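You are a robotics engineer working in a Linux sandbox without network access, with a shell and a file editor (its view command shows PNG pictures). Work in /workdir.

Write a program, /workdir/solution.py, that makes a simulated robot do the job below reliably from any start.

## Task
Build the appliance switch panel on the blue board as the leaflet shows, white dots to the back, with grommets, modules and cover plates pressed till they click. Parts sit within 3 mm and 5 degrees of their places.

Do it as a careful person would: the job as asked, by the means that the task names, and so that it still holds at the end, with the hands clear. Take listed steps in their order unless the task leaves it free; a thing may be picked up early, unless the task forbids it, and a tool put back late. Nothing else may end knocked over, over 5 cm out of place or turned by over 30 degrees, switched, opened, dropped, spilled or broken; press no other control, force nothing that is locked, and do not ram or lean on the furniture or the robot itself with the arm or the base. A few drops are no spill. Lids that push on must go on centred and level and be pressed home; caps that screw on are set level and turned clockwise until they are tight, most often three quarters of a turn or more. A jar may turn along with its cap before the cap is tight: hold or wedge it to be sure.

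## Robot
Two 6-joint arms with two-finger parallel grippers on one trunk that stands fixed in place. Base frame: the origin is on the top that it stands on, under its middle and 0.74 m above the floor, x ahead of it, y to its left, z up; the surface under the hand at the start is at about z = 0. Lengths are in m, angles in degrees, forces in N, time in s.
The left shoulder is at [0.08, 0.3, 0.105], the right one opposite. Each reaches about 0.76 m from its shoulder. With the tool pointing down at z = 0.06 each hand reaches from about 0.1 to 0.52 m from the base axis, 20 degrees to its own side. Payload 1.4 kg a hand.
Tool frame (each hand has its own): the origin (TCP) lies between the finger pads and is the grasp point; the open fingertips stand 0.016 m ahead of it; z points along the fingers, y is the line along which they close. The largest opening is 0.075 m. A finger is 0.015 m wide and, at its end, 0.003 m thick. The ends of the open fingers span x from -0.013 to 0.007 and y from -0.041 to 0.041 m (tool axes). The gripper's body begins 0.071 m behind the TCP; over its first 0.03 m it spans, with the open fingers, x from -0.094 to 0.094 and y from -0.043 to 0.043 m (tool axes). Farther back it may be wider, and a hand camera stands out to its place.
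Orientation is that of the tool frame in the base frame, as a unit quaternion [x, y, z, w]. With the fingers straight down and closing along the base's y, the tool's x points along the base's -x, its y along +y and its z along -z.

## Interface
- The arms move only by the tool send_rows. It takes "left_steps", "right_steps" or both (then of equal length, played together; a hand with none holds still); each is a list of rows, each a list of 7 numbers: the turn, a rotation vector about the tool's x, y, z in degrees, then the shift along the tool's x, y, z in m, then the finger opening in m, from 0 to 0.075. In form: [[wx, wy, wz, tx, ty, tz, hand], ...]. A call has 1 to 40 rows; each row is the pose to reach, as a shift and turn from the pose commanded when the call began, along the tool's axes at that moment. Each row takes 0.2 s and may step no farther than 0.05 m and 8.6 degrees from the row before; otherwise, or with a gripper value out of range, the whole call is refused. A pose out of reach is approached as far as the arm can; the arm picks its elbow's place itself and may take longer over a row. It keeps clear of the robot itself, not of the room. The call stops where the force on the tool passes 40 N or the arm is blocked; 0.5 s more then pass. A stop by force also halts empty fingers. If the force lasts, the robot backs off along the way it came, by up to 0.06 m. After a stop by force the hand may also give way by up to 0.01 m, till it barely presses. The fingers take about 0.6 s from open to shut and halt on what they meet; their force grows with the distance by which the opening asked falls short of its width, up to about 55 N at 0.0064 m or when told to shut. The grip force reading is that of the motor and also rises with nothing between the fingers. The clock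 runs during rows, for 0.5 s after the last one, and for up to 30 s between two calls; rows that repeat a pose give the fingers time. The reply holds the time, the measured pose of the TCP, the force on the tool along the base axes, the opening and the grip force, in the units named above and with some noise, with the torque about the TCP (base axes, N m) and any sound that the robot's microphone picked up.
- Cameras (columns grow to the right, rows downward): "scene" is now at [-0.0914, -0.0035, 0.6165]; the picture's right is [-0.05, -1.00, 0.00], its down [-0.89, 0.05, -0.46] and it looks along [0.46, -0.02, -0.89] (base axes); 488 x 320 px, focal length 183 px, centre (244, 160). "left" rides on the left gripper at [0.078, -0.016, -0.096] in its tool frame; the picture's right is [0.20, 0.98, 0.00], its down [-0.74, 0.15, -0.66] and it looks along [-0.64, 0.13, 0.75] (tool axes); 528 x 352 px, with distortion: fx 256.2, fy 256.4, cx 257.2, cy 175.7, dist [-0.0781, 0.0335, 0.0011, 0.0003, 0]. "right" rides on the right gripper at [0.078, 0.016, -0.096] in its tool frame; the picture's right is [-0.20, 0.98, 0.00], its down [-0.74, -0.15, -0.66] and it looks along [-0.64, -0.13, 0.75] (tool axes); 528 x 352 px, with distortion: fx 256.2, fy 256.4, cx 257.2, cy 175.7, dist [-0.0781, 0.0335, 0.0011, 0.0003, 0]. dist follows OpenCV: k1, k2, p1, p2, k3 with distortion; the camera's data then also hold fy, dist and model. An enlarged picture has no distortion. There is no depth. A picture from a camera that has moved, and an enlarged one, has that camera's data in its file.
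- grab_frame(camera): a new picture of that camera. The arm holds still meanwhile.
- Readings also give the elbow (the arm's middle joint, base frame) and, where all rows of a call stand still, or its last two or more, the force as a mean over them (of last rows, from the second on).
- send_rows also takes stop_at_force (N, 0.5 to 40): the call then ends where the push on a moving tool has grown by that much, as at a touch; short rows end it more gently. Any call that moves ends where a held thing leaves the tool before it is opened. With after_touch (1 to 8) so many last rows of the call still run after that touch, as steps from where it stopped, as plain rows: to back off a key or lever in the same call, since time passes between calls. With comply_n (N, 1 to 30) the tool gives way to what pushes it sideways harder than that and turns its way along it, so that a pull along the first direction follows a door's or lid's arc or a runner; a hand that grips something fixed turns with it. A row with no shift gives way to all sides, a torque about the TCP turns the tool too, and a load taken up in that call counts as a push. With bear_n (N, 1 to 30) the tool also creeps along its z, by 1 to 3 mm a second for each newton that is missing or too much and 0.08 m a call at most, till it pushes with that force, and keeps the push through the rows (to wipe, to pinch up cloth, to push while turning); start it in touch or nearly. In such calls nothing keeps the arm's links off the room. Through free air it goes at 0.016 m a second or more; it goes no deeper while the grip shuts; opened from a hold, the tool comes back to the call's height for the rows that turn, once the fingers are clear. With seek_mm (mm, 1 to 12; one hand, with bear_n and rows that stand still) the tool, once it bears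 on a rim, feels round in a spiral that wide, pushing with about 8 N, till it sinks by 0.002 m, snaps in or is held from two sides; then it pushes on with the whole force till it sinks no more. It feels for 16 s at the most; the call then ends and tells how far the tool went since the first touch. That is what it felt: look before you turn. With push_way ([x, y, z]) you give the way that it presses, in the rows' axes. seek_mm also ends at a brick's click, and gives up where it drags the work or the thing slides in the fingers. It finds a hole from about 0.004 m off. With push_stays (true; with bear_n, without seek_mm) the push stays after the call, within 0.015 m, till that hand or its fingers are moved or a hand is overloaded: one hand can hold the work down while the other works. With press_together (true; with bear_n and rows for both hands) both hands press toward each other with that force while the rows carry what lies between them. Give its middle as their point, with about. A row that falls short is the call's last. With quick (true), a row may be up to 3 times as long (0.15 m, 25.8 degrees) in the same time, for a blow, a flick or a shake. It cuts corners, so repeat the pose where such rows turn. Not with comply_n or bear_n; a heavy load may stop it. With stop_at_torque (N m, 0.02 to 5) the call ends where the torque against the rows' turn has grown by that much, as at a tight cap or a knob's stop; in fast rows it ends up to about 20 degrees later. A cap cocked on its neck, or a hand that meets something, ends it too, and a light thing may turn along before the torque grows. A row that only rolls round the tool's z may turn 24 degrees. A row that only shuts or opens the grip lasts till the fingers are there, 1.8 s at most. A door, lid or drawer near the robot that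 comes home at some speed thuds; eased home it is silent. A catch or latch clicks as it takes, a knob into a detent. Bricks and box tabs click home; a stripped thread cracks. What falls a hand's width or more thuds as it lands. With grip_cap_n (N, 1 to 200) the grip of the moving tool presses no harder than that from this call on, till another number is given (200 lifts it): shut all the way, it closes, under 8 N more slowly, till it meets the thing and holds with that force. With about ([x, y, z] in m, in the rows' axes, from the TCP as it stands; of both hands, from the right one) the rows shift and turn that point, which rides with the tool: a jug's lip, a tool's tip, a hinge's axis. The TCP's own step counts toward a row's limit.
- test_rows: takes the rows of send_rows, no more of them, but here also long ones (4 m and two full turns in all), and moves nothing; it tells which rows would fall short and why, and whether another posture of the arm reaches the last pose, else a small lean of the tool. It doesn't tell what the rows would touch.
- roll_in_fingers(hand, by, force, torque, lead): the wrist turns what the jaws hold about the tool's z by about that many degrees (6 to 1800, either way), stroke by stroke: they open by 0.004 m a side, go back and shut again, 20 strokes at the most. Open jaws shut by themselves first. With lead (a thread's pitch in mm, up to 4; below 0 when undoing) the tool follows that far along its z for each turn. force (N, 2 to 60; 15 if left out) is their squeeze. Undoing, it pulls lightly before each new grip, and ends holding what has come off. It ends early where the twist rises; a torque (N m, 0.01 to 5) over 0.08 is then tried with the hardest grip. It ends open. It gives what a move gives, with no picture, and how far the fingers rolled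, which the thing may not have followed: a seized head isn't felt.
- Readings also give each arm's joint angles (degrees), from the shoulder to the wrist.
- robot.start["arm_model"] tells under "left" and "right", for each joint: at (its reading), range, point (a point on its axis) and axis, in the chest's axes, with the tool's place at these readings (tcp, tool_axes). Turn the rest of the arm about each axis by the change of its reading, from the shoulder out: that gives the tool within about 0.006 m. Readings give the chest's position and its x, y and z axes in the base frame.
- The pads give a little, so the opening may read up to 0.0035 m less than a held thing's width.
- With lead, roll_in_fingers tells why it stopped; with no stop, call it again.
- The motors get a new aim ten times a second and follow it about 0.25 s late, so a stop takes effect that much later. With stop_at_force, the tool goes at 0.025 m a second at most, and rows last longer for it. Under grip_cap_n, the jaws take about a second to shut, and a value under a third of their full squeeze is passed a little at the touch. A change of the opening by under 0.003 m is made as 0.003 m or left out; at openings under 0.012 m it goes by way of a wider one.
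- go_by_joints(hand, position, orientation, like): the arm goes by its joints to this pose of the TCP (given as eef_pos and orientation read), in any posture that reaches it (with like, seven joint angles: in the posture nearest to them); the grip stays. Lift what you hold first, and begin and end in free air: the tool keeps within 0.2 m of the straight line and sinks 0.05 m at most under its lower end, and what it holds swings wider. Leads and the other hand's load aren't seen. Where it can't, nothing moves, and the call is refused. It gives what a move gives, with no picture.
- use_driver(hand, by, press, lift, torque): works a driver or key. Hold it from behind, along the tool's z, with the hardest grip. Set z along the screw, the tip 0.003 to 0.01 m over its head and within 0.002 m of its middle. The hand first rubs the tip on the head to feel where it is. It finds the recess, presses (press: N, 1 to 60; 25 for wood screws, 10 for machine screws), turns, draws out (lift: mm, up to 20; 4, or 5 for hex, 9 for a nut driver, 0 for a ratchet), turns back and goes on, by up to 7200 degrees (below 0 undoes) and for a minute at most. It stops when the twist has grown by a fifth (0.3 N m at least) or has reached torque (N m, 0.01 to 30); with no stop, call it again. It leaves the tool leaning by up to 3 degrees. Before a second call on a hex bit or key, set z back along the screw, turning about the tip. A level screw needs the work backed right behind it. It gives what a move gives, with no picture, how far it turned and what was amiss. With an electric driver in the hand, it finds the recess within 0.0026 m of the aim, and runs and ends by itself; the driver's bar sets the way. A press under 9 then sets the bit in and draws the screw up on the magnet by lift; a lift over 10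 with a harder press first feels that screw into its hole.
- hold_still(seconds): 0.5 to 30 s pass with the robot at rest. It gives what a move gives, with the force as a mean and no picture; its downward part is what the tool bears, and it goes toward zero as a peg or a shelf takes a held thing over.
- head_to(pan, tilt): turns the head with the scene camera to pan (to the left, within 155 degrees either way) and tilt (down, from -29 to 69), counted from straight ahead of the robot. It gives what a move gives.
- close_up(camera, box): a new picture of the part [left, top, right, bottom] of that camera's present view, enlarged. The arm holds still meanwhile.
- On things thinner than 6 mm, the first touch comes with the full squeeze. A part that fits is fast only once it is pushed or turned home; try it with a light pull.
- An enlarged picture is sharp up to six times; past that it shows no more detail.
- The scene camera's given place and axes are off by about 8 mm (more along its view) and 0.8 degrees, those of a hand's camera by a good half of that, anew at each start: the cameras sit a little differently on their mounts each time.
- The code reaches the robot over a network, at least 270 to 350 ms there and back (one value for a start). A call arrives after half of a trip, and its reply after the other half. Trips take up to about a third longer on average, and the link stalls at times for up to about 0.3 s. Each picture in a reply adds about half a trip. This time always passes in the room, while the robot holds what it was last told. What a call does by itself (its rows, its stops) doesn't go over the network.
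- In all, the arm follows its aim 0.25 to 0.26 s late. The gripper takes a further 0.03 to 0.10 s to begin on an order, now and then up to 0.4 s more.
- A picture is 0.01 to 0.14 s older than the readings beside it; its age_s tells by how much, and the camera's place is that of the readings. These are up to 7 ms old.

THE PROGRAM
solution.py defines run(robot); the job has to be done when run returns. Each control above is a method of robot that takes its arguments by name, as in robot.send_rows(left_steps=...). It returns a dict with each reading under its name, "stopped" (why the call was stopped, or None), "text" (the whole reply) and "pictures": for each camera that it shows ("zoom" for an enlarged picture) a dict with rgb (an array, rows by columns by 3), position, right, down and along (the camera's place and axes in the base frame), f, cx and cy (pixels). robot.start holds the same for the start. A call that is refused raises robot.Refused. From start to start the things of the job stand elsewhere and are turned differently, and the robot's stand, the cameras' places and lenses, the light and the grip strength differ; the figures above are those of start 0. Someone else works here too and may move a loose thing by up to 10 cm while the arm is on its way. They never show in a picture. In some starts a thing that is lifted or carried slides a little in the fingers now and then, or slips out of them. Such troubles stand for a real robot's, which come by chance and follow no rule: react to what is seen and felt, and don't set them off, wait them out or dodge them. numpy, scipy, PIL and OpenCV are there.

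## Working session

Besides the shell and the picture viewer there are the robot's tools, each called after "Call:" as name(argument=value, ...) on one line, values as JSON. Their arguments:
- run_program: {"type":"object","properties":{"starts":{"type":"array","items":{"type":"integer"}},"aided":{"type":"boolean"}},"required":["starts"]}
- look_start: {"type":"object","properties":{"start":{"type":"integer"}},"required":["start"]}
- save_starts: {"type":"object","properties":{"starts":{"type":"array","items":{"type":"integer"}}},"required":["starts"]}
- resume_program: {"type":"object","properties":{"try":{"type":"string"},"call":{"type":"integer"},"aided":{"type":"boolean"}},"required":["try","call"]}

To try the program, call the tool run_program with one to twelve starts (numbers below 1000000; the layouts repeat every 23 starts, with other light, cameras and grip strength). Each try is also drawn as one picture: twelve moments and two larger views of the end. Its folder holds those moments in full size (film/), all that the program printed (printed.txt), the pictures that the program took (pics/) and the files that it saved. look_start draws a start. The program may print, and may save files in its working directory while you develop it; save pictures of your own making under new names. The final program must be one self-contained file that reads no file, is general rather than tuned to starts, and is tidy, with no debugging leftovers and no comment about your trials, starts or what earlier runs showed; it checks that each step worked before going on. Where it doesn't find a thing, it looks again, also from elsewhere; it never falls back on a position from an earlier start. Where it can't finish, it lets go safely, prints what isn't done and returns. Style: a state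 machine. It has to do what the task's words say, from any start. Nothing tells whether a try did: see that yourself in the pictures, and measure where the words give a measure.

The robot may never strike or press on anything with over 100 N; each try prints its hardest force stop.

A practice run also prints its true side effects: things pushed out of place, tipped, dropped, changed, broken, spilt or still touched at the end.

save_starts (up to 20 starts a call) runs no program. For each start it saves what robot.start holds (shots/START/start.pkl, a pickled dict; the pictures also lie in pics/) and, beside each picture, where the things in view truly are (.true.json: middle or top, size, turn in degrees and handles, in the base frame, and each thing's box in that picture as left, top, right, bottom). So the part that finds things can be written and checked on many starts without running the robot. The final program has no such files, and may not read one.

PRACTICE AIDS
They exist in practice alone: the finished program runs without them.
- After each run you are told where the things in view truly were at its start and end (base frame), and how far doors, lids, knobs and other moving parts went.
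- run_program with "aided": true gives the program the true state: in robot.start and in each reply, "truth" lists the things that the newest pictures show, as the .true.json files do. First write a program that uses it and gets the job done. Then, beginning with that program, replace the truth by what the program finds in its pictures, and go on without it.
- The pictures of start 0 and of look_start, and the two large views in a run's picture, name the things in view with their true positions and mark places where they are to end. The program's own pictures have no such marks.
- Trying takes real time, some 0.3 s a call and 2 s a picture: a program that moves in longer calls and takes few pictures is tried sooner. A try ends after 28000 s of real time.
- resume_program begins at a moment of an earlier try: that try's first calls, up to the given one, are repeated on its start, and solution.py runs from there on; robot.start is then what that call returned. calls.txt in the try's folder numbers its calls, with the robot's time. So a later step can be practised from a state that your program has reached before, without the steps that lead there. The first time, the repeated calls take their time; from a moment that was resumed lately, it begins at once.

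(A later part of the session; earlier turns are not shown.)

```bash
cd /workdir; cat src/70_planner.py; cat src/30_vision.py
```

```text
# ---------------------------------------------------------------- planner

# hold: the tool's pose in the part's axes; width: of the part there; opening: of the fingers before and after.
Grip = namedtuple('Grip', 'hold width opening')
# goal: the part's pose on the board, or on the table if it is only put down for a better hold.
Plan = namedtuple('Plan', 'grip goal on_board')
HOVER = 22.0            # how high over its hold the hand takes its last look
LEANS = (0, 6, 12, 18, 24, 30, 36, -10, -20, -30, -37, -44, -50)
STEEPEST = 62           # the most that the hand leans to take a fallen part
# The room round the hand, and how much wider than the part it opens.
MARGINS = ((3, 12), (1.2, 12), (1.2, 7), (0.2, 12), (0.2, 7), (0.2, 4))
AT_FOOT = 110.0         # within this distance of its foot, the arm gets at a part from few sides
WRIST_LIMIT = (-412, 185)       # y from the board, and z; below both, the wrist may meet the things on the next bench
IN_VIEW = np.array([-25, 0, 150])       # a point of the tool that its camera sees well past the fingers


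def hold(kind, side, lean, along=0.0):
    """The tool's pose in a part's axes. At side 0 the camera is on its right; the hand leans that way."""
    tips = shift(along, 0, kind.grip + 6 * abs(np.sin(lean * DEG)))
    return tips @ turn(z=side) @ turn(x=180) @ turn(y=-lean) @ shift(z=-FINGERTIP)


def holds(kind, easy=False):
    """The ways to hold a standing part, with its width between the fingers, the best first; easy ones are upright."""
    sides = range(0, 360, 15) if kind is GROMMET else (0, 180, 270, 90) if kind.shape.small else (0, 180)
    ways = itertools.product(sides, LEANS[:2] if easy else LEANS, (0,) if easy or kind.shape.small else (0, 25, 50))
    ways = sorted(ways, key=lambda way: abs(way[1]) + 0.6 * way[2] + 20 * (way[0] % 180 == 90))
    found = [(hold(kind, side, lean, along), kind.waist[0 if side % 180 == 90 else 1]) for side, lean, along in ways]
    if kind.bar and not easy:
        ways = itertools.product(LEANS, (90, 270), (-1, 1))
        found += [(hold(kind, side, lean, end * (kind.waist[0] - kind.bar) / 2), kind.bar) for lean, side, end in ways]
    return found


def askew_holds(kind):
    """As holds, but steep and across the corners, for a part whose sides face the wrong way."""
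    if kind is GROMMET or not kind.shape.small:
        return []
    ways = itertools.product((15, -15, 30, -30), (0, 180, 270, 90), (-37, -44, -50))
    grasps = [hold(kind, side + skew, lean) for skew, side, lean in ways]
    return [(grasp, np.abs(grasp[:2, 1]) @ kind.waist) for grasp in grasps]


def handles(kind):
    """The boxes by which a part can be held any way up: their poses, with y from finger to finger, and sizes."""
    x, y, z = *2 * kind.shape.extent, kind.top
    if kind.shape.small:
        yaws = range(30, 180, 30) if kind is GROMMET else (90,)
        boxes = [(turn(), (x, y, z)), (turn(x=90), (x, z, y))] + [(turn(z=yaw), (y, x, z)) for yaw in yaws]
    else:
        boxes = [(shift(along), (40, y, z)) for along in (0, -45, 45)]
    if kind is COVER:
        boxes += [(shift(end * (x - COVER_WALL) / 2) @ turn(z=90), (y, COVER_WALL, z)) for end in (-1, 1)]
    return [(raised(pose, z / 2), np.array(size)) for pose, size in boxes]


def odd_holds(kind, pose):
    """As holds, for a part that lies at this pose. The best bite deep and need little lean to take and right it."""
    ways = [(lean_of(grasp) / 2 - 10, grasp, width) for grasp, width in holds(kind)]
    for (box, size), side, angle in itertools.product(handles(kind), (0, 180), range(0, 360, 15)):
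        axes = turn(y=angle) @ turn(z=side)
        depth = 0.5 / np.abs(axes[:3, 2] / size).max()      # of the box's middle, along the fingers
        ways += [(cost, box @ axes @ shift(z=bite - depth - FINGERTIP), size[1])
                 for cost, bite in ((0, min(depth + 4, 20)), (12, 10), (30, 5))]
    left_over = 90 * (tilt(pose) > 125)         # what lies on its head is first turned on its side
    ways.sort(key=lambda way: way[0] + max(lean_of(pose @ way[1]), lean_of(way[1]) - left_over))
    return [(grasp, width) for _, grasp, width in ways if lean_of(pose @ grasp) < STEEPEST]


def attitudes(shape, grasp):
    """The poses in which a part held so can meet the table: upright, or on a corner with the fingers side by side."""
    for up in [np.array([0, 0, 1])] + [-(grasp @ turn(y=lean))[:3, 2] for lean in range(-75, 76, 15)]:
        corner = shape.corners[np.argmin(shape.corners @ up)]
        yield shift(*corner[:2]) @ inv(facing(up)) @ shift(*-corner)


def lean_of(tool):
    return 180 - tilt(tool)


def outline(shape, z):
    """Points all round a shape, at this height."""
    corners = rectangle(*2 * shape.extent, z)
    return np.concatenate([np.linspace(corners[i - 1], corners[i], 10) for i in range(4)])


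def backed(tool, distance):
    return tool @ shift(z=-distance)


def rotated(choices, count):
    """The choices, with so many of the first moved to the end."""
    choices = iter(choices)
    first = list(itertools.islice(choices, count))
    return itertools.chain(choices, first)


class Planner:
    """Chooses holds and routes that the arm can reach and that keep clear of things.

    For each way that was blocked, it passes over some of the best places to put a part down.
    """

    def __init__(self, arm, world, blocks=0):
        self.arm, self.world, self.blocks = arm, world, blocks

    def obstacles(self, but=None, robot_berth=0):
        """For each thing in the way its shape, the inverse of its pose and the berth to give it."""
        x, y, _ = self.arm.linkage.base
        fixed = [(POST, np.eye(4), robot_berth), (ARM_FOOT, shift(-x, -y), robot_berth), (ARM_FOOT, shift(-x, y), 40),
                 (NEXT_BENCH, shift(y=-self.world.line), 0)]
        return fixed + [(thing.kind.shape, inv(thing.pose), 10 * (thing.kind is STAND))
                        for thing in self.world.things if thing.seen and thing is not but]

    @staticmethod
    def clearance(pose, spheres, obstacles, floor=-3):
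        points, radii = apply(pose, spheres[:, :3]), spheres[:, 3]
        gap = (points[:, 2] - radii).min() - floor
        for shape, back, berth in obstacles:
            local = apply(back, points)
            near = np.abs(local[:, :2]).max(1) - radii < shape.extent.max() + berth + 20
            if near.any():
                gap = min(gap, (shape.distance(local[near]) - radii[near]).min() - berth)
        return gap

    def reaches(self, tool, before, opening, obstacles, room):
        """Whether the hand can come straight to this pose from the one before, with this much room."""
        if (apply(shift(y=-self.world.line) @ tool, WRIST)[1:] < WRIST_LIMIT).all():
            return False
        if any(self.arm.linkage.solve(pose, margin=4) is None for pose in (before, tool)):
            return False
        spheres = hand_spheres(opening, self.arm.camera.offset)
        way = (tool + share * (before - tool) for share in np.linspace(0, 1.5, 6))
        clear = all(self.clearance(pose, spheres, obstacles) > room for pose in way)
        return clear and self.spares_itself(tool, before, opening, 2 + 4 * room)

    def spares_itself(self, tool, before, opening, margin):
        """Whether the arm can get down to these poses and up again, even if they turn out that much closer in."""
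        linkage = self.arm.linkage
        way = min(linkage.outward(tool), tool[:3, 3] * (1, 1, 0), key=norm)
        if norm(way) > CLOSE_IN:
            return True
        tool, before = (shift(*-margin * way / norm(way)) @ pose for pose in (tool, before))
        poses = [linkage.lifted(before, rise) for rise in (96, 64, 32, 16, 0)]
        poses += [linkage.lifted(tool, rise) for rise in (0, 16, 32)]
        path = [linkage.solve_leaning(pose) for pose in poses]
        if any(joints is None for joints in path):
            return False
        self.try_opening(opening)
        return self.arm.allows(path)

    def try_opening(self, opening):
        """Sets the fingers to this opening, if they are empty and have room."""
        arm = self.arm
        if abs(arm.asked - opening) > 2 and not any(thing.parent is arm.hand for thing in self.world.things):
            if self.clearance(arm.hand.pose, hand_spheres(opening, arm.camera.offset), self.obstacles()) > 3:
                arm.grip(opening)

    def takes(self, ways, pose, obstacles, margins=MARGINS):
        """The grips, of these ways to hold it, with which a part can be taken from this pose."""
        for (room, spare), (grasp, width) in itertools.product(margins, ways):
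            if self.reaches(pose @ grasp, backed(pose @ grasp, HOVER), width + spare, obstacles, room):
                yield Grip(grasp, width, width + spare)

    def grips(self, part):
        """The grips with which a part can be taken from where it is."""
        kind, pose, obstacles = part.kind, part.pose, self.obstacles(part)
        if part.fallen:
            return self.takes(odd_holds(kind, pose), pose, obstacles + [(kind.shape, inv(pose), -2)])
        at_foot = norm(self.arm.linkage.outward(pose)) < AT_FOOT
        return self.takes(holds(kind) + (askew_holds(kind) if at_foot else []), pose, obstacles)

    def fitting(self, kind, grips, seat, obstacles):
        """A plan that puts a part home with one of these grips, or None."""
        seats = [seat @ turn(z=yaw) for yaw in range(0, 360, 30)] if kind is GROMMET else [seat]
        for grip in grips:
            too_high = apply(grip.hold, TIPS)[2] - kind.grip
            if grip.width in kind.waist and lean_of(grip.hold) < 21 and -2.3 < too_high < 3.5:
                for goal in sorted(seats, key=lambda goal: abs(heading(goal @ grip.hold))):
                    tool = self.world.board.pose @ goal @ grip.hold
                    if self.reaches(tool, raised(tool, kind.entry - kind.seat + 6), grip.width + 3, obstacles, 0.2):
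                        return Plan(grip, goal, True)
        return None

    def free_places(self, part, obstacles, yaws=(-90, -65, -115), room=12):
        """Poses on the table with room round them, the nearest first."""
        rim = np.insert(outline(part.kind.shape, 15), 3, 0, axis=1)
        grid = itertools.product(range(180, 470, 30), self.world.line + np.arange(-345, 260, 30))
        spots = [part.pose[:2, 3], *np.array(list(grid))]
        for x, y in sorted(spots, key=lambda spot: norm(spot - part.pose[:2, 3])):
            for yaw in yaws:
                pose = shift(x, y) @ turn(z=yaw)
                far_enough = norm(self.arm.linkage.outward(pose)) > CLOSE_IN
                if far_enough and self.clearance(pose, rim, obstacles, floor=-np.inf) > room:
                    yield pose

    def resting(self, grips, places, obstacles):
        """A plan that puts a part down at one of these places with one of these grips, or None.

        Where the part is left on its side, the hand also has to get at it leaning the other way.
        """
        for grip, pose in itertools.product(grips, places):
            tool = pose @ grip.hold
            ways = [(tool, raised(tool, 16)), (tool, backed(tool, HOVER))]
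            if tilt(pose) > 30:
                facing_it = shift(*apply(tool, TIPS)) @ turn(z=180) @ frame(tool[:3, :3]) @ shift(*-TIPS)
                ways.append((facing_it, backed(facing_it, HOVER)))
            if all(self.reaches(*way, grip.opening, obstacles, 1.2) for way in ways):
                return Plan(grip, pose, False)
        return None

    def righting(self, part, grips, fitter):
        """A plan that puts a part down as nearly upright as can be, well within the fitter's reach, or None."""
        def awkward(place):
            return abs(norm(fitter.arm.linkage.outward(place)) - 300) // 40 + 3 * (norm(place[:2, 3]) < CLOSE_IN + 30)

        obstacles, camera = self.obstacles(part), self.arm.camera.offset
        ways = [(tilt(pose) + 2 * rank, grip, pose) for rank, grip in enumerate(itertools.islice(grips, 16))
                for pose in attitudes(part.kind.shape, grip.hold)
                if self.clearance(pose @ grip.hold, hand_spheres(grip.opening, camera), []) > 1.2]
        places = self.free_places(part, obstacles, sorted(range(-240, 91, 30), key=lambda yaw: abs(yaw + 90)), room=20)
        places = list(rotated(sorted(places, key=awkward)[:400], 50 * self.blocks))
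        plans = (self.resting([grip], (place @ pose for place in places), obstacles)
                 for _, grip, pose in sorted(ways, key=lambda way: way[0]))
        return next(filter(None, plans), None)

    def plan(self, part, grips, seat, fitter):
        """Puts a part home with one of these grips, or else down where the fitter's planner finds it easy."""
        if part.fallen:
            return self.righting(part, grips, fitter)
        kind, obstacles = part.kind, self.obstacles(part)
        grips, spare = itertools.tee(grips)
        plan = self.fitting(kind, grips, seat, obstacles) if self.arm is fitter.arm and part.found else None
        grips = list(itertools.islice(spare, 8)) if plan is None else []
        if grips:
            easy = holds(kind, easy=True)
            places = (pose for pose in self.free_places(part, obstacles)
                      if fitter.fitting(kind, fitter.takes(easy, pose, obstacles, MARGINS[:1]), seat, obstacles))
            plan = self.resting(grips, rotated(itertools.islice(places, 30), 5 * self.blocks), obstacles)
            plan = plan or self.righting(part, grips, fitter)
        return plan

    def vantages(self, point):
        """Joint readings from which the camera has a close view of a point, each from another side."""
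        linkage, place = self.arm.linkage, shift(*point)
        x, y, _ = linkage.outward(place)
        poses = [place @ turn(z=np.arctan2(y, x) / DEG + side) @ turn(x=180) @ shift(*-IN_VIEW)
                 for side in (90, 270, 180, 135, 225)]
        return [joints for joints in (linkage.solve_leaning(pose, IN_VIEW) for pose in poses) if joints is not None]

    def rising(self, joints, upright):
        """Joint readings that lead up from these: straight up, if that is asked for, and on by the shoulder."""
        linkage = self.arm.linkage
        pose = linkage.truly(joints)[0]
        straight = (linkage.solve_leaning(linkage.lifted(pose, rise)) for rise in range(16, 161, 16) if upright)
        leg = [joints, *itertools.takewhile(lambda higher: higher is not None, straight)]
        tipped = [leg[-1] - (0, back, 0, 0, 0, 0) for back in np.radians([5, 10, 15, 20])]
        return leg + [higher for higher in tipped if higher[1] > -35 * DEG]

    def route(self, goal, opening, load):
        """The joint readings that lead up, and those that lead across and down to a pose or to given readings."""
        arm = self.arm
        spheres = hand_spheres(max(arm.opening, opening), arm.camera.offset)
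        if load is not None:
            rim = apply(load.offset, np.r_[outline(load.kind.shape, 0), outline(load.kind.shape, load.kind.top)])
            spheres = np.r_[spheres, np.c_[rim, np.zeros(len(rim))]]

        def free(path, obstacles, room):
            scattered = np.array(path)[np.argsort(np.arange(-1, len(path) - 1) * 0.618 % 1)]
            poses = (arm.linkage.truly(joints)[0] for joints in scattered)
            return all(self.clearance(pose, spheres, obstacles, floor=30) > room for pose in poses)

        def ways():
            # rolled: the share of the wrist's roll that is done by half way
            for berth, rolled, room in itertools.product((0, -12), (0.5, 1, 0), (14, 3)):
                obstacles = self.obstacles(load, berth)
                heights = ([i for i, joints in enumerate(leg) if free([joints], obstacles, room)]
                           for leg in (ups, downs))
                for i, j in sorted(itertools.product(*heights), key=norm):
                    midway = ups[i] + (downs[j] - ups[i]) * np.r_[[0.5 if rolled == 0.5 else 1 - rolled] * 5, rolled]
                    across = np.r_[steps(ups[i], midway), steps(midway, downs[j])]
                    if free(across, obstacles, room):
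                        yield across, ups[1:i + 1], [midway, *downs[j::-1]]

        end = goal if goal.ndim == 1 else arm.linkage.solve_leaning(goal)
        ups, downs = self.rising(arm.joints, True), [] if end is None else self.rising(end, goal.ndim > 1)
        for across, up, onward in itertools.islice(ways(), 40):
            if arm.allows(across[::len(across) // 30 + 1]):
                return up, onward
        raise NoWay('there is no free way')


def steps(start, end):
    return np.linspace(start, end, int(np.abs(end - start).max() / (2.5 * DEG)) + 2)
# ---------------------------------------------------------------- vision

Match = namedtuple('Match', 'pose twist cov support share')
GUESSES = np.random.default_rng(0).normal(size=(3000, 6)) * np.linspace(0, 1.4, 3000)[:, None] ** 0.5


def warped(image, mapping, size):
    flags = cv2.INTER_LINEAR | cv2.WARP_INVERSE_MAP
    return cv2.warpPerspective(image, mapping, size, flags=flags, borderValue=[np.nan] * 3)


def edge_field(image):
    """For each pixel the cosine and sine of twice its slope's direction; they fade where there is no edge."""
    gx, gy = (np.nan_to_num(cv2.Sobel(image, cv2.CV_32F, *order, scale=1 / 8)) for order in ((1, 0), (0, 1)))
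    return np.stack([gx * gx - gy * gy, 2 * gx * gy], -1).sum(2) / ((gx * gx + gy * gy).sum(2)[..., None] + 25)


def balance(slopes):
    """Weights for edge points that give those across a thing as much say as those along it."""
    telling = slopes[:, 3:5] ** 2 / (slopes[:, 3:] ** 2).sum(1, keepdims=True)
    weights = (telling / (telling.sum(0) + 0.05 * len(slopes))).sum(1) + 0.2 / len(slopes)
    return weights / weights.sum()


def misfit(seen, colours, glare_cost=0.1):
    """How far what is seen is from each of these colours, in the light and with the glare that suit best."""
    light = np.arange(0.7, 1.5, 0.05).reshape(-1, 1, 1)
    rest = seen - light * colours
    glare = rest.mean(2, keepdims=True).clip(0, 0.7)
    return (norm(rest - glare, axis=2) + glare_cost * glare[..., 0]).min(0)


class View:
    """An undistorted picture. Poses are in the camera's axes here."""

    def __init__(self, picture):
        self.rgb = picture['rgb']
        self.focal = picture['f']
        self.centre = np.array([picture['cx'], picture['cy']]) - 0.5
        self.lens = np.array([[self.focal, 0, self.centre[0]], [0, self.focal, self.centre[1]], [0, 0, 1]])
        self.size = np.array(self.rgb.shape[1::-1])
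        self.image = cv2.GaussianBlur(16 * np.sqrt(self.rgb.astype(np.float32) + 8), (0, 0), 0.7)

    def project(self, points):
        return self.centre + self.focal * points[..., :2] / np.maximum(points[..., 2:], 1)

    def hidden(self, points, scene):
        """Which points lie behind one of the scene's (shape, pose)."""
        x, y = self.project(points).T
        hidden = np.zeros(len(points), bool)
        for shape, pose in scene:
            for corners, planes in shape.solids:
                outline = self.project(apply(pose, corners))
                (left, top), (right, bottom) = outline.min(0), outline.max(0)
                near = np.flatnonzero((x > left) & (x < right) & (y > top) & (y < bottom) & ~hidden)
                if len(near):
                    planes = planes @ inv(pose)
                    slope = 1e-9 - planes[:, :3] @ points[near].T
                    crossing = 1 - (0.12 + planes[:, 3:]) / slope
                    way_in, way_out = np.where(slope < 0, crossing, 0).max(0), np.where(slope > 0, crossing, 1).min(0)
                    hidden[near] = way_in.clip(0) < way_out.clip(max=1)
        return hidden

    def shows(self, points, scene):
        """Which points lie in the picture, with none of the scene's (shape, pose) before them."""
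        pixels = self.project(points)
        seen = ((pixels > 3) & (pixels < self.size - 4)).all(1) & (points[:, 2] > 20)
        seen[seen] = ~self.hidden(points[seen], scene)
        return seen

    def samples(self, shape, pose, scene):
        """Points on the edges in sight, the edges' normals in the picture, and the share that is in sight."""
        ends = apply(pose, shape.edges)
        gap = max(4.0, 1.2 * self.focal / max(pose[2, 3], 50))
        length = norm(self.project(ends[:, 1]) - self.project(ends[:, 0]), axis=1)
        count = np.floor(np.minimum(length / gap, 200) + np.arange(len(ends)) * 0.618 % 1).astype(int)
        edge = np.repeat(np.arange(len(ends)), count)
        along = (np.arange(len(edge)) - np.repeat(np.cumsum(count) - count, count) + 0.5) / count[edge]
        direction = ends[edge, 1] - ends[edge, 0]
        points = ends[edge, 0] + direction * along[:, None]
        facing = ~self.hidden(points, [(shape, pose)])
        points, direction = points[facing], direction[facing]
        seen = self.shows(points, scene)
        tangent = self.project(points + 1e-3 * direction) - self.project(points)
        tangent /= norm(tangent, axis=1, keepdims=True) + 1e-12
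        return points[seen], (tangent[:, ::-1] * (-1, 1))[seen], seen.sum() / max(len(seen), 1)

    def slopes(self, points, normals, pose):
        """How far each edge point moves along its normal, in pixels, with a twist of the thing."""
        depth = points[:, 2:]
        push = np.c_[normals, -(normals * points[:, :2] / depth).sum(1)] * self.focal / depth @ pose[:3, :3]
        return np.c_[np.cross(apply(inv(pose), points), push), push]

    def contrast(self, points, normals, reach):
        """The offsets along each normal, in half pixels, and the picture's contrast across it there."""
        offsets = np.arange(-2 * reach - 2, 2 * reach + 3) / 2
        profile = 0
        for aside in (-1.5, 0, 1.5):
            middle = self.project(points) + aside * normals[:, ::-1] * (1, -1)
            grid = (middle[:, None] + offsets[:, None] * normals[:, None]).astype(np.float32)
            profile = profile + cv2.remap(self.image, grid, None, cv2.INTER_CUBIC, borderMode=cv2.BORDER_REPLICATE)
        return offsets[1:-1], np.sqrt(((profile[:, 2:] - profile[:, :-2]) ** 2).mean(2)) / 3

    def edges(self, points, normals, reach):
        """The offsets of the contrast's peaks along each normal, and how clear each is (0 to 1)."""
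        offsets, contrast = self.contrast(points, normals, reach)
        left, middle, right = contrast[:, :-2], contrast[:, 1:-1], contrast[:, 2:]
        peak = (middle > left) & (middle >= right)
        fine = 0.25 * (left - right) / np.minimum(left + right - 2 * middle, -1e-6)
        return offsets[1:-1] + fine * peak, peak * middle ** 2 / (middle ** 2 + 3)

    def guess(self, shape, pose, cov, scene):
        """The pose within this uncertainty whose edges fall best on the picture's."""
        points, normals, _ = self.samples(shape, pose, scene)
        if len(points) < 12:
            return pose
        some = slice(None, None, len(points) // 250 + 1)
        twists = GUESSES @ np.linalg.cholesky(cov).T
        slopes = self.slopes(points[some], normals[some], pose)
        moves = slopes @ twists.T
        reach = int(min(3 * moves.std() + 4, 80))
        _, clear = self.edges(points[some], normals[some], reach)
        blur = max(2.0, 0.4 * moves.std())
        clear = cv2.dilate(clear.astype(np.float32), np.ones((1, int(blur) | 1), np.uint8))
        clear = np.pad(cv2.GaussianBlur(clear, (0, 1), blur / 2), ((0, 0), (1, 1)))
        index = np.clip(np.rint(2 * moves).astype(int) + 2 * reach + 1, 0, clear.shape[1] - 1)
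        score = balance(slopes) @ np.take_along_axis(clear, index, 1) - 0.004 * (GUESSES ** 2).sum(1)
        return pose @ from_twist(twists[score.argmax()])

    def match(self, shape, expected, cov, scene):
        """Fits the shape's edges to the picture, near the expected pose.

        Gives the pose, what the edges alone say (a twist from that pose and its
        covariance), how well the picture supports them and the share of them in sight.
        """
        cov = cov + np.diag(spread(0.1, 0.1, 0.15, 0.15) ** 2)
        sliding = np.diag(np.diag(cov) * (1e-4, 1e-4, 1e-4, 1, 1e-4, 1e-4))
        pose = expected
        for leeway in (cov, cov / 12) if shape.small else (cov, cov / 12, sliding):
            pose = self.guess(shape, pose, leeway, scene)
        for width in (1.2, 0.8, 0.5, 0.35):
            points, normals, share = self.samples(shape, pose, scene)
            if len(points) < 12:
                return Match(pose, None, None, 0.0, 0.0)
            width = max(width * self.focal / points[:, 2].mean(), 0.7)
            offsets, clear = self.edges(points, normals, int(3 * width + 2))
            slopes = self.slopes(points, normals, pose)
            prior = to_twist(inv(pose) @ expected)
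            twist = np.zeros(6)
            for _ in range(4):
                weight = clear * np.exp(-0.5 * ((offsets - (slopes @ twist)[:, None]) / width) ** 2)
                support = balance(slopes) @ weight.max(1)
                weight /= (weight.sum(1, keepdims=True) + 0.15) * 4 * width ** 2
                info = slopes.T @ (slopes * weight.sum(1, keepdims=True))
                pull = slopes.T @ (weight * offsets).sum(1)
                twist = np.linalg.solve(info + inv(cov), pull + np.linalg.solve(cov, prior))
            pose = pose @ from_twist(twist)
        alone = inv(info + np.diag(spread(30, 30, 50, 50) ** -2))
        return Match(pose, alone @ (pull - info @ twist), alone, support, share)

    def pixels(self, points):
        x, y = np.clip(np.rint(self.project(points)).astype(int), 0, self.size - 1).T
        return y, x

    def colour(self, points):
        return np.median(self.rgb[self.pixels(points)], 0)

    def plain(self, points):
        """Whether these points are all of about one colour."""
        colours = self.image[self.pixels(points)]
        return np.percentile(norm(colours - np.median(colours, 0), axis=1), 75) < 9

    def tint(self, kind, pose, scene):
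        """Which of its colours a thing of this kind has at this pose, if any; the mat round it is the measure."""
        scene = [(kind.shape, pose), *scene]
        around = circle(2, 0) * np.r_[1.4 * kind.shape.extent + 10, 0]
        patch, mat = (points[self.shows(points, scene)] for points in (apply(pose, kind.patch), apply(pose, around)))
        if min(len(patch), len(mat)) < 4:
            return None
        ratio = self.colour(patch) / (self.colour(mat) + 1)
        misfits = misfit(ratio, np.array([COLOURS[name] for name in kind.colours]))
        return kind.colours[np.argmin(misfits)] if min(misfits) < 0.16 else None

    def spot(self, camera, kind, area):
        """Poses on the table, within the area, at which the picture shows something like this kind's face."""
        edges = kind.face.edges
        radius = norm(edges[..., :2], axis=2).max()
        cell, (pitch, least) = kind.shape.cell, (10, 0.45) if kind.shape.small else (4, 0.35)
        plane = inv(camera) @ shift(*area[0], edges[0, 0, 2]) @ np.diag([cell, cell, 1, 1])
        size = tuple(((area[1] - area[0]) / cell).astype(int).tolist())
        from_above = warped(self.image, self.lens @ plane[:3, [0, 1, 3]], size)
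        field = cv2.split(cv2.GaussianBlur(edge_field(from_above), (0, 0), 0.7))

        pairs = [(a + (b - a) * t, b - a) for a, b in edges for t in np.arange(0.5, norm(b - a)) / norm(b - a)]
        points, ways = (np.array(column) @ (1, 1j, 0) for column in zip(*pairs))
        half = int(radius / cell) + 2
        yaws = np.arange(0, 1 if kind is GROMMET else 180, pitch)
        best, turned = np.zeros_like(field)
        for yaw in yaws:
            spun = np.exp(1j * yaw * DEG)
            cells = np.rint(points * spun / cell + half * (1 + 1j))
            kernel = np.zeros((2 * half + 1,) * 2, complex)
            values = -(ways * spun / np.abs(ways)) ** 2 / len(ways)
            np.add.at(kernel, (cells.imag.astype(int), cells.real.astype(int)), values)
            score = cv2.filter2D(field[0], -1, kernel.real) + cv2.filter2D(field[1], -1, kernel.imag)
            turned[score > best] = yaw
            best = np.maximum(best, score)
        peaks = np.argwhere((best == cv2.dilate(best, np.ones((15, 15), np.uint8))) & (best > least))
        peaks = sorted(peaks.tolist(), key=lambda peak: -best[tuple(peak)])
        return [inv(camera) @ shift(*(area[0] + cell * np.array([column, row]))) @ turn(z=turned[row, column] - 180)
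                for row, column in peaks[:30]]
```

```bash
cd /workdir; cat src/35_fallen.py; sed -n 1,200p src/20_shapes.py | grep -n -A12 "def carrier_shape"; ls dev; ls runs | tail -15
```

```text
# ---------------------------------------------------------------- vision for fallen parts

SPAN = 20           # how many cells round a place a fallen part is looked for
RANGE = 280.0       # the usual distance from the camera

# poses: of a shape about its middle; rows: for each, its edges over a square of cells; half: that square's half side;
# full: the evidence of the usual pose when all its edges show.
Aspects = namedtuple('Aspects', 'poses rows half full')
Lead = namedtuple('Lead', 'score pose match')
CLEAR, FAINT = 1.7, 1.42        # scores of leads


def evidence(places, ways):
    """Weights for edge points, given as complex numbers; those that one line in a picture could match count less."""
    gaps = (places[:, None] - places) * ways.conj()
    alike = ((ways[:, None] * ways.conj()) ** 2).real.clip(0) * np.exp(-(gaps.real / 2) ** 2 - np.abs(gaps.imag) / 12)
    weights = alike.sum(1) ** -0.5
    return weights / np.sqrt(weights @ alike @ weights + 1e-9)


def thinned(points, normals):
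    some = slice(None, None, len(points) // 200 + 1)
    return points[some], normals[some] @ (1, 1j)


@cache
def aspects(shape):
    """A shape as seen from all sides."""
    half = int(shape.radius / shape.cell) + 3
    side = 2 * half + 1
    eye = View(dict(rgb=np.zeros((3 * side, 3 * side, 3)), f=3 * RANGE / shape.cell, cx=1.5 * side, cy=1.5 * side))
    poses, rows, totals = [], [], []
    for index, z in enumerate(np.linspace(-0.99, 0.99, 120)):
        bearing = index * 0.618 % 1 * np.pi         # every part looks much the same after half a turn
        sight = np.r_[np.sqrt(1 - z * z) * np.array([np.cos(bearing), np.sin(bearing)]), z]
        pose = inv(facing(sight)) @ shift(*-shape.middle)
        points, ways = thinned(*eye.samples(shape, raised(pose, RANGE), [])[:2])
        places = (eye.project(points) - eye.centre) @ (1, 1j) / 3
        weights = evidence(places, ways)
        totals.append(weights.sum())
        for roll in range(0, 360, 10 if shape.small else 5):
            spun = np.exp(1j * roll * DEG)
            cells = np.rint(places * spun + half * (1 + 1j))
            columns = 2 * np.clip(cells.imag * side + cells.real, 0, side * side - 1).astype(int)
            values = weights * (ways * spun) ** 2
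            row = np.r_[values.real, values.imag], np.r_[columns, columns + 1], [0, 2 * len(ways)]
            rows.append(sparse.csr_matrix(row, (1, 2 * side * side), np.float32))
            poses.append(turn(z=roll) @ pose)
    return Aspects(poses, sparse.vstack(rows, 'csr'), half, np.percentile(totals, 75))


@cache
def skin(shape):
    """Points all over a shape's faces, and the faces' normals."""
    random, rows = np.random.default_rng(0), []
    for corners, _ in shape.solids:
        hull = ConvexHull(corners)
        for triangle, plane in zip(corners[hull.simplices], hull.equations):
            count = random.poisson(norm(np.cross(*triangle[1:] - triangle[0])) / (4 * shape.cell) ** 2)
            rows += [np.r_[point, plane[:3]] for point in random.dirichlet((1, 1, 1), count) @ triangle]
    return np.hsplit(np.array(rows), 2)


class Patch:
    """The edges round a place in a picture, as seen head on, less those of the known things."""

    def __init__(self, view, shape, place, known):
        self.shape, self.aspects = shape, aspects(shape)
        self.aim, self.focal, self.half = facing(place), norm(place) / shape.cell, self.aspects.half + SPAN
        rays = self.aim[:3, :3] @ inv([[self.focal, 0, self.half], [0, self.focal, self.half], [0, 0, 1]])
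        image = cv2.GaussianBlur(view.image, (0, 0), 0.4 * view.focal / self.focal)
        field = edge_field(warped(image, view.lens @ rays, (2 * self.half + 1,) * 2)) @ (1, 1j)
        explained, (cells, ways) = np.zeros_like(field), self.cells(known[0], known[1] @ (1, 1j))
        np.add.at(explained, cells, ways ** 2)
        field *= 1 - (12 * (field * blurred(explained, 1.2).conj()).real / (np.abs(field) + 1e-6)).clip(0, 1)
        self.field = blurred(field, 0.8).astype(np.complex64)

    def cells(self, points, ways):
        """The rows and columns on which these edge points fall, and the ways of those that do."""
        points = apply(inv(self.aim), points)
        cells = np.rint(self.focal * points[:, :2] / points[:, 2:] + self.half).astype(int)
        inside = ((cells >= 0) & (cells <= 2 * self.half)).all(1)
        return (cells[inside, 1], cells[inside, 0]), ways[inside]

    def score(self, points, normals):
        (y, x), ways = self.cells(*thinned(points, normals))
        return evidence(x + 1j * y, ways) @ (self.field[y, x] * ways.conj() ** 2).real / self.aspects.full

    def sightings(self, count):
        """The likeliest poses of the shape here, each with its score."""
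        poses, rows, half, full = self.aspects
        places = 2 * np.argwhere(cv2.blur(np.abs(self.field), (half, half))[half:-half:2, half:-half:2] > 0.12)
        if not len(places):
            return []
        windows = np.array([self.field[y:y + 2 * half + 1, x:x + 2 * half + 1].ravel() for y, x in places])
        scores = rows @ windows.view(np.float32).T / full
        found = []
        for aspect in np.argsort(-scores.max(1))[:count]:
            y, x = places[scores[aspect].argmax()] - SPAN
            place = self.aim @ shift(*self.shape.cell * np.array([x, y, self.focal]))
            found.append((scores[aspect].max(), place @ poses[aspect]))
        return found


def blurred(field, sigma):
    return cv2.GaussianBlur(field.real, (0, 0), sigma) + 1j * cv2.GaussianBlur(field.imag, (0, 0), sigma)


class Relief:
    """The height of the known things all over the table, by the millimetre."""

    def __init__(self, things, area):
        self.corner = area[0]
        self.heights = np.zeros(np.ptp(area, axis=0).astype(int)[::-1], np.float32)
        solids = [apply(thing.pose, solid.corners) for thing in things for solid in thing.kind.shape.solids]
        for corners in sorted(solids, key=lambda corners: corners[:, 2].max()):
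            footprint = cv2.convexHull((corners[:, :2] - self.corner).astype(np.int32))
            cv2.fillConvexPoly(self.heights, footprint, corners[:, 2].max())
        self.widened = cv2.dilate(self.heights, np.ones((9, 9), np.uint8))

    def gaps(self, points, heights):
        cells = np.clip((points[..., :2] - self.corner).astype(int), 0, np.array(heights.shape[::-1]) - 1)
        return points[..., 2] - heights[cells[..., 1], cells[..., 0]]

    def landed(self, shape, pose, eye):
        """The pose, moved along the line of sight to where the shape meets what lies below."""
        points, normals = skin(shape)
        middle = apply(pose, shape.middle)
        moves = np.outer(np.arange(0, 130, 2) - middle[2], (eye - middle) / (eye - middle)[2])
        gaps = np.percentile(self.gaps(apply(pose, points - 3 * normals) + moves[:, None], self.heights), 2, axis=1)
        return shift(*moves[np.argmin(np.abs(gaps - 3) + 0.25 * np.abs(moves[:, 2]))]) @ pose

    def unrest(self, shape, pose):
        """By how many mm the shape, at this pose, fails to be propped up from all sides."""
        points = apply(pose, np.r_[skin(shape)[0], shape.corners])
        gaps = self.gaps(points, self.widened)
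        props = points[gaps < max(gaps.min(), 0) + 3 * shape.cell] - apply(pose, shape.middle)
        return max(gaps.min() - 4, 0) + max(-points[:, 2].min() - 4, 0) + max(-(props @ circle(2, 0).T).max(0).min(), 0)


class Hunt:
    """The search for a fallen part, which may lie anywhere and any way up, from where the arm stands."""

    def __init__(self, world, part):
        self.arm, self.area, self.part, self.shape = world.arm, world.area, part, part.kind.shape
        self.view = self.arm.snap()
        world.review(self.view)
        self.camera = self.arm.camera.pose
        self.scene = world.scene() + [(ARM_FOOT, inv(self.camera) @ shift(*self.arm.linkage.base))]
        self.relief = Relief([thing for thing in world.things if thing.placed and thing is not world.stand], self.area)
        spots = self.grid(25, 0)
        self.mat = self.view.colour(spots[self.view.shows(spots, self.scene)])

    def grid(self, step, z):
        """Points all over the table, in the camera's axes."""
        xs, ys = (np.arange(*ends + step / 2, step) for ends in self.area.T)
        return apply(inv(self.camera), np.array([(x, y, z) for x in xs for y in ys]))

    def known(self, view):
        """The edge points of the known things, and their normals."""
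        samples = [view.samples(*item, [other for other in self.scene if other is not item])[:2] for item in self.scene]
        return [np.concatenate(column) for column in zip(*samples)]

    def likeness(self, pose):
        """How well the colours in the picture suit the part at this pose, from 0 to 1."""
        points, normals = skin(self.shape)
        tops, names = zip(*self.part.kind.coats, (np.inf, self.part.colour))
        coat = np.searchsorted(tops, points[:, 2] - 0.01 * normals[:, 2])
        colours = np.array([COLOURS[name] for name in names])[coat]
        points, normals = apply(pose, points), normals @ pose[:3, :3].T
        front = (normals * points).sum(1) < -0.25 * norm(points, axis=1)
        front &= ~self.view.hidden(points, [(self.shape, pose)])
        seen = front & self.view.shows(points, self.scene[:1])
        light = 0.45 + 0.35 * (normals[seen] @ self.camera[2, :3]).clip(0)
        ratios = self.view.rgb[self.view.pixels(points[seen])] / self.mat / light[:, None]
        return (1 - misfit(ratios, colours[seen], glare_cost=0.3) / 0.3).clip(0).sum() / (front.sum() + 2)

    def odds(self, pose):
        """What speaks for this pose, apart from the edges: its colours, its standing or resting, and its nearness."""
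        place = self.camera @ pose
        standing = 0.08 * np.exp(-(tilt(place) / 6) ** 2)
        unrest = min(self.relief.unrest(self.shape, place) / (20 * self.shape.cell), 0.5)
        way = min(norm((apply(place, self.shape.middle) - self.part.middle)[:2]) / 1500, 0.15) * self.part.seen
        return self.likeness(pose) + standing - unrest - way

    def rated(self, sightings):
        """The sightings, each brought to rest and rated, the best first."""
        rated = []
        for score, pose in sightings:
            landed = inv(self.camera) @ self.relief.landed(self.shape, self.camera @ pose, self.camera[:3, 3])
            rated.append((score + 0.4 * self.odds(landed) - abs(np.log(landed[2, 3] / pose[2, 3])) / 2, landed))
        return sorted(rated, key=lambda sighting: -sighting[0])

    def places(self):
        """The likeliest places, the best first."""
        known, step = self.known(self.view), 2 * SPAN * self.shape.cell
        low, high = self.grid(step, 15), self.grid(step, 62)
        gaps = self.relief.gaps(apply(self.camera, high)[:, None] + circle(step, 0), self.relief.heights)
        places = np.r_[low, high[gaps.min(1) < 45]]
        large = [(shape, pose) for shape, pose in self.scene[1:] if not shape.small]
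        places = places[self.view.shows(places, large) & (norm(places, axis=1) < 1.6 * RANGE)]
        sightings = [one for place in places for one in Patch(self.view, self.shape, place, known).sightings(12)]
        best = []
        for _, pose in self.rated(sightings):
            place = apply(pose, self.shape.middle)
            if all(norm(place - other) > 20 * self.shape.cell for other in best):
                best.append(place)
        return best

    def leads(self, place, hints=()):
        """What an enlarged picture of this place shows."""
        view = self.arm.snap(apply(self.camera @ shift(*place), circle(3 * self.shape.radius, 0)))
        patch = Patch(view, self.shape, place, self.known(view))

        def refined(pose):
            if self.part.kind is YOKE and tilt(self.camera @ pose) > 90:        # its two faces look alike
                pose = pose @ shift(z=YOKE_TOP) @ turn(x=180)
            eye = inv(pose)[:3, 3] - self.shape.middle
            cov = np.diag(spread(5, 5, self.shape.cell, self.shape.cell) ** 2)
            cov[3:, 3:] += np.outer(eye, eye) * 0.025 ** 2
            about = adjoint(shift(*self.shape.middle))
            match = view.match(self.shape, pose, about @ cov @ about.T, self.scene)
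            points, normals, _ = view.samples(self.shape, match.pose, self.scene)
            edges = match.support * match.share ** 0.5 + patch.score(points, normals)
            return Lead(edges + self.odds(match.pose), self.camera @ match.pose, match)

        poses = [pose for _, pose in self.rated(patch.sightings(150))[:14]]
        leads = sorted(map(refined, [*poses, *hints]), key=lambda lead: -lead.score)
        return leads + [refined(lead.match.pose @ turn(z=yaw)) for lead in leads[:3] for yaw in (0, 180)]

    def best(self, hints):
        """The best few leads, all different, from the likeliest places and from these poses; the very best first."""
        hints = [inv(self.camera) @ hint for hint in hints]
        leads = [lead for place in self.places()[:3] for lead in self.leads(place)]
        for place in (apply(hint, self.shape.middle) for hint in hints[:1]):
            if self.view.shows(place[None], self.scene[:1]).all():
                leads += self.leads(place, hints)
        best, least = [], max([FAINT] + [lead.score - 0.2 for lead in leads])
        for lead in sorted(leads, key=lambda lead: -lead.score):
            if lead.score > least and not any(agree(self.shape, lead, other, 6) for other in best):
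                best.append(lead)
        return best


def agree(shape, first, second, degrees=12):
    """Whether two leads show the shape at the same place and the same way up."""
    between = inv(first.pose) @ second.pose
    return norm(apply(between, shape.middle) - shape.middle) < 12 and tilt(between) < degrees
134:def carrier_shape():
135-    shape = Shape().block(13.9, 24.5, 1.7, 12.6).rect(11, 21.5, 0).box(11, 21.5, 0, 1.7)
136-    return shape.block(18.5, 28.3, 12.6, 22)
137-
138-
139-def cover_shape():
140-    shape = Shape().outline(152, 59, 0, COVER_TOP).rect(*WINDOW, COVER_TOP)
141-    shape.rect(*WINDOW, 12.2).outline(146, 53, 0, 12.2)
142-    return shape.walls((152, 59), WINDOW, 12.2, COVER_TOP).walls((152, 59), (146, 53), 0, COVER_TOP)
143-
144-
145-def stand_shape():
146-    """The leaflet, an A3 sheet of three by three pictures that leans back on its stand.
D4.pkl
__pycache__
anch.py
ba.py
ba2.py
ba3.py
brief.py
build.py
cal1.py
cal5.py
cal5_011_start1.pkl
cal5_011_start13.pkl
cal5_011_start4.pkl
cal6.py
core.py
core_old.py
cover.py
cover2.py
db.py
db2.py
db3.py
dbg.py
dd.py
drop.py
drop2.py
e1.py
e2.py
e3.py
e4.py
e5.py
e6.py
ed.py
ev.py
fakechk.py
fing.py
fr1.py
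h1.py
h2.py
h3.py
h4.py
hre.py
js.py
kin0.py
lay.py
leaf.py
leaf2.py
lg.py
mod0.py
mot0.py
mot1.py
nf.py
opt.py
ov.py
pr.py
pw.py
r1.py
rec.py
rel.py
res.py
res_data.py
rp.py
selfD.pkl
selfan.py
selfan2.py
selfmap.py
selfmap2.py
selfmap3.py
sh.py
show.py
skew.py
stiff.py
sup.py
t1.py
t10.py
t11.py
t12.py
t13.py
t14.py
t15.py
t16.py
t17.py
t18.py
t19.py
t2.py
t3.py
t4.py
t5.py
t6.py
t7.py
t8.py
t9.py
trace.py
truth.py
vis0.py
x1.py
x10.py
x11.py
x2.py
x3.py
x4.py
x5.py
x6.py
x7.py
x8.py
x9.py
044_start151
044_start155
044_start156
044_start157
044_start161
044_start184
045_start178
045_start179
045_start180
045_start20
045_start21
045_start22
045_start43
045_start44
045_start45
```

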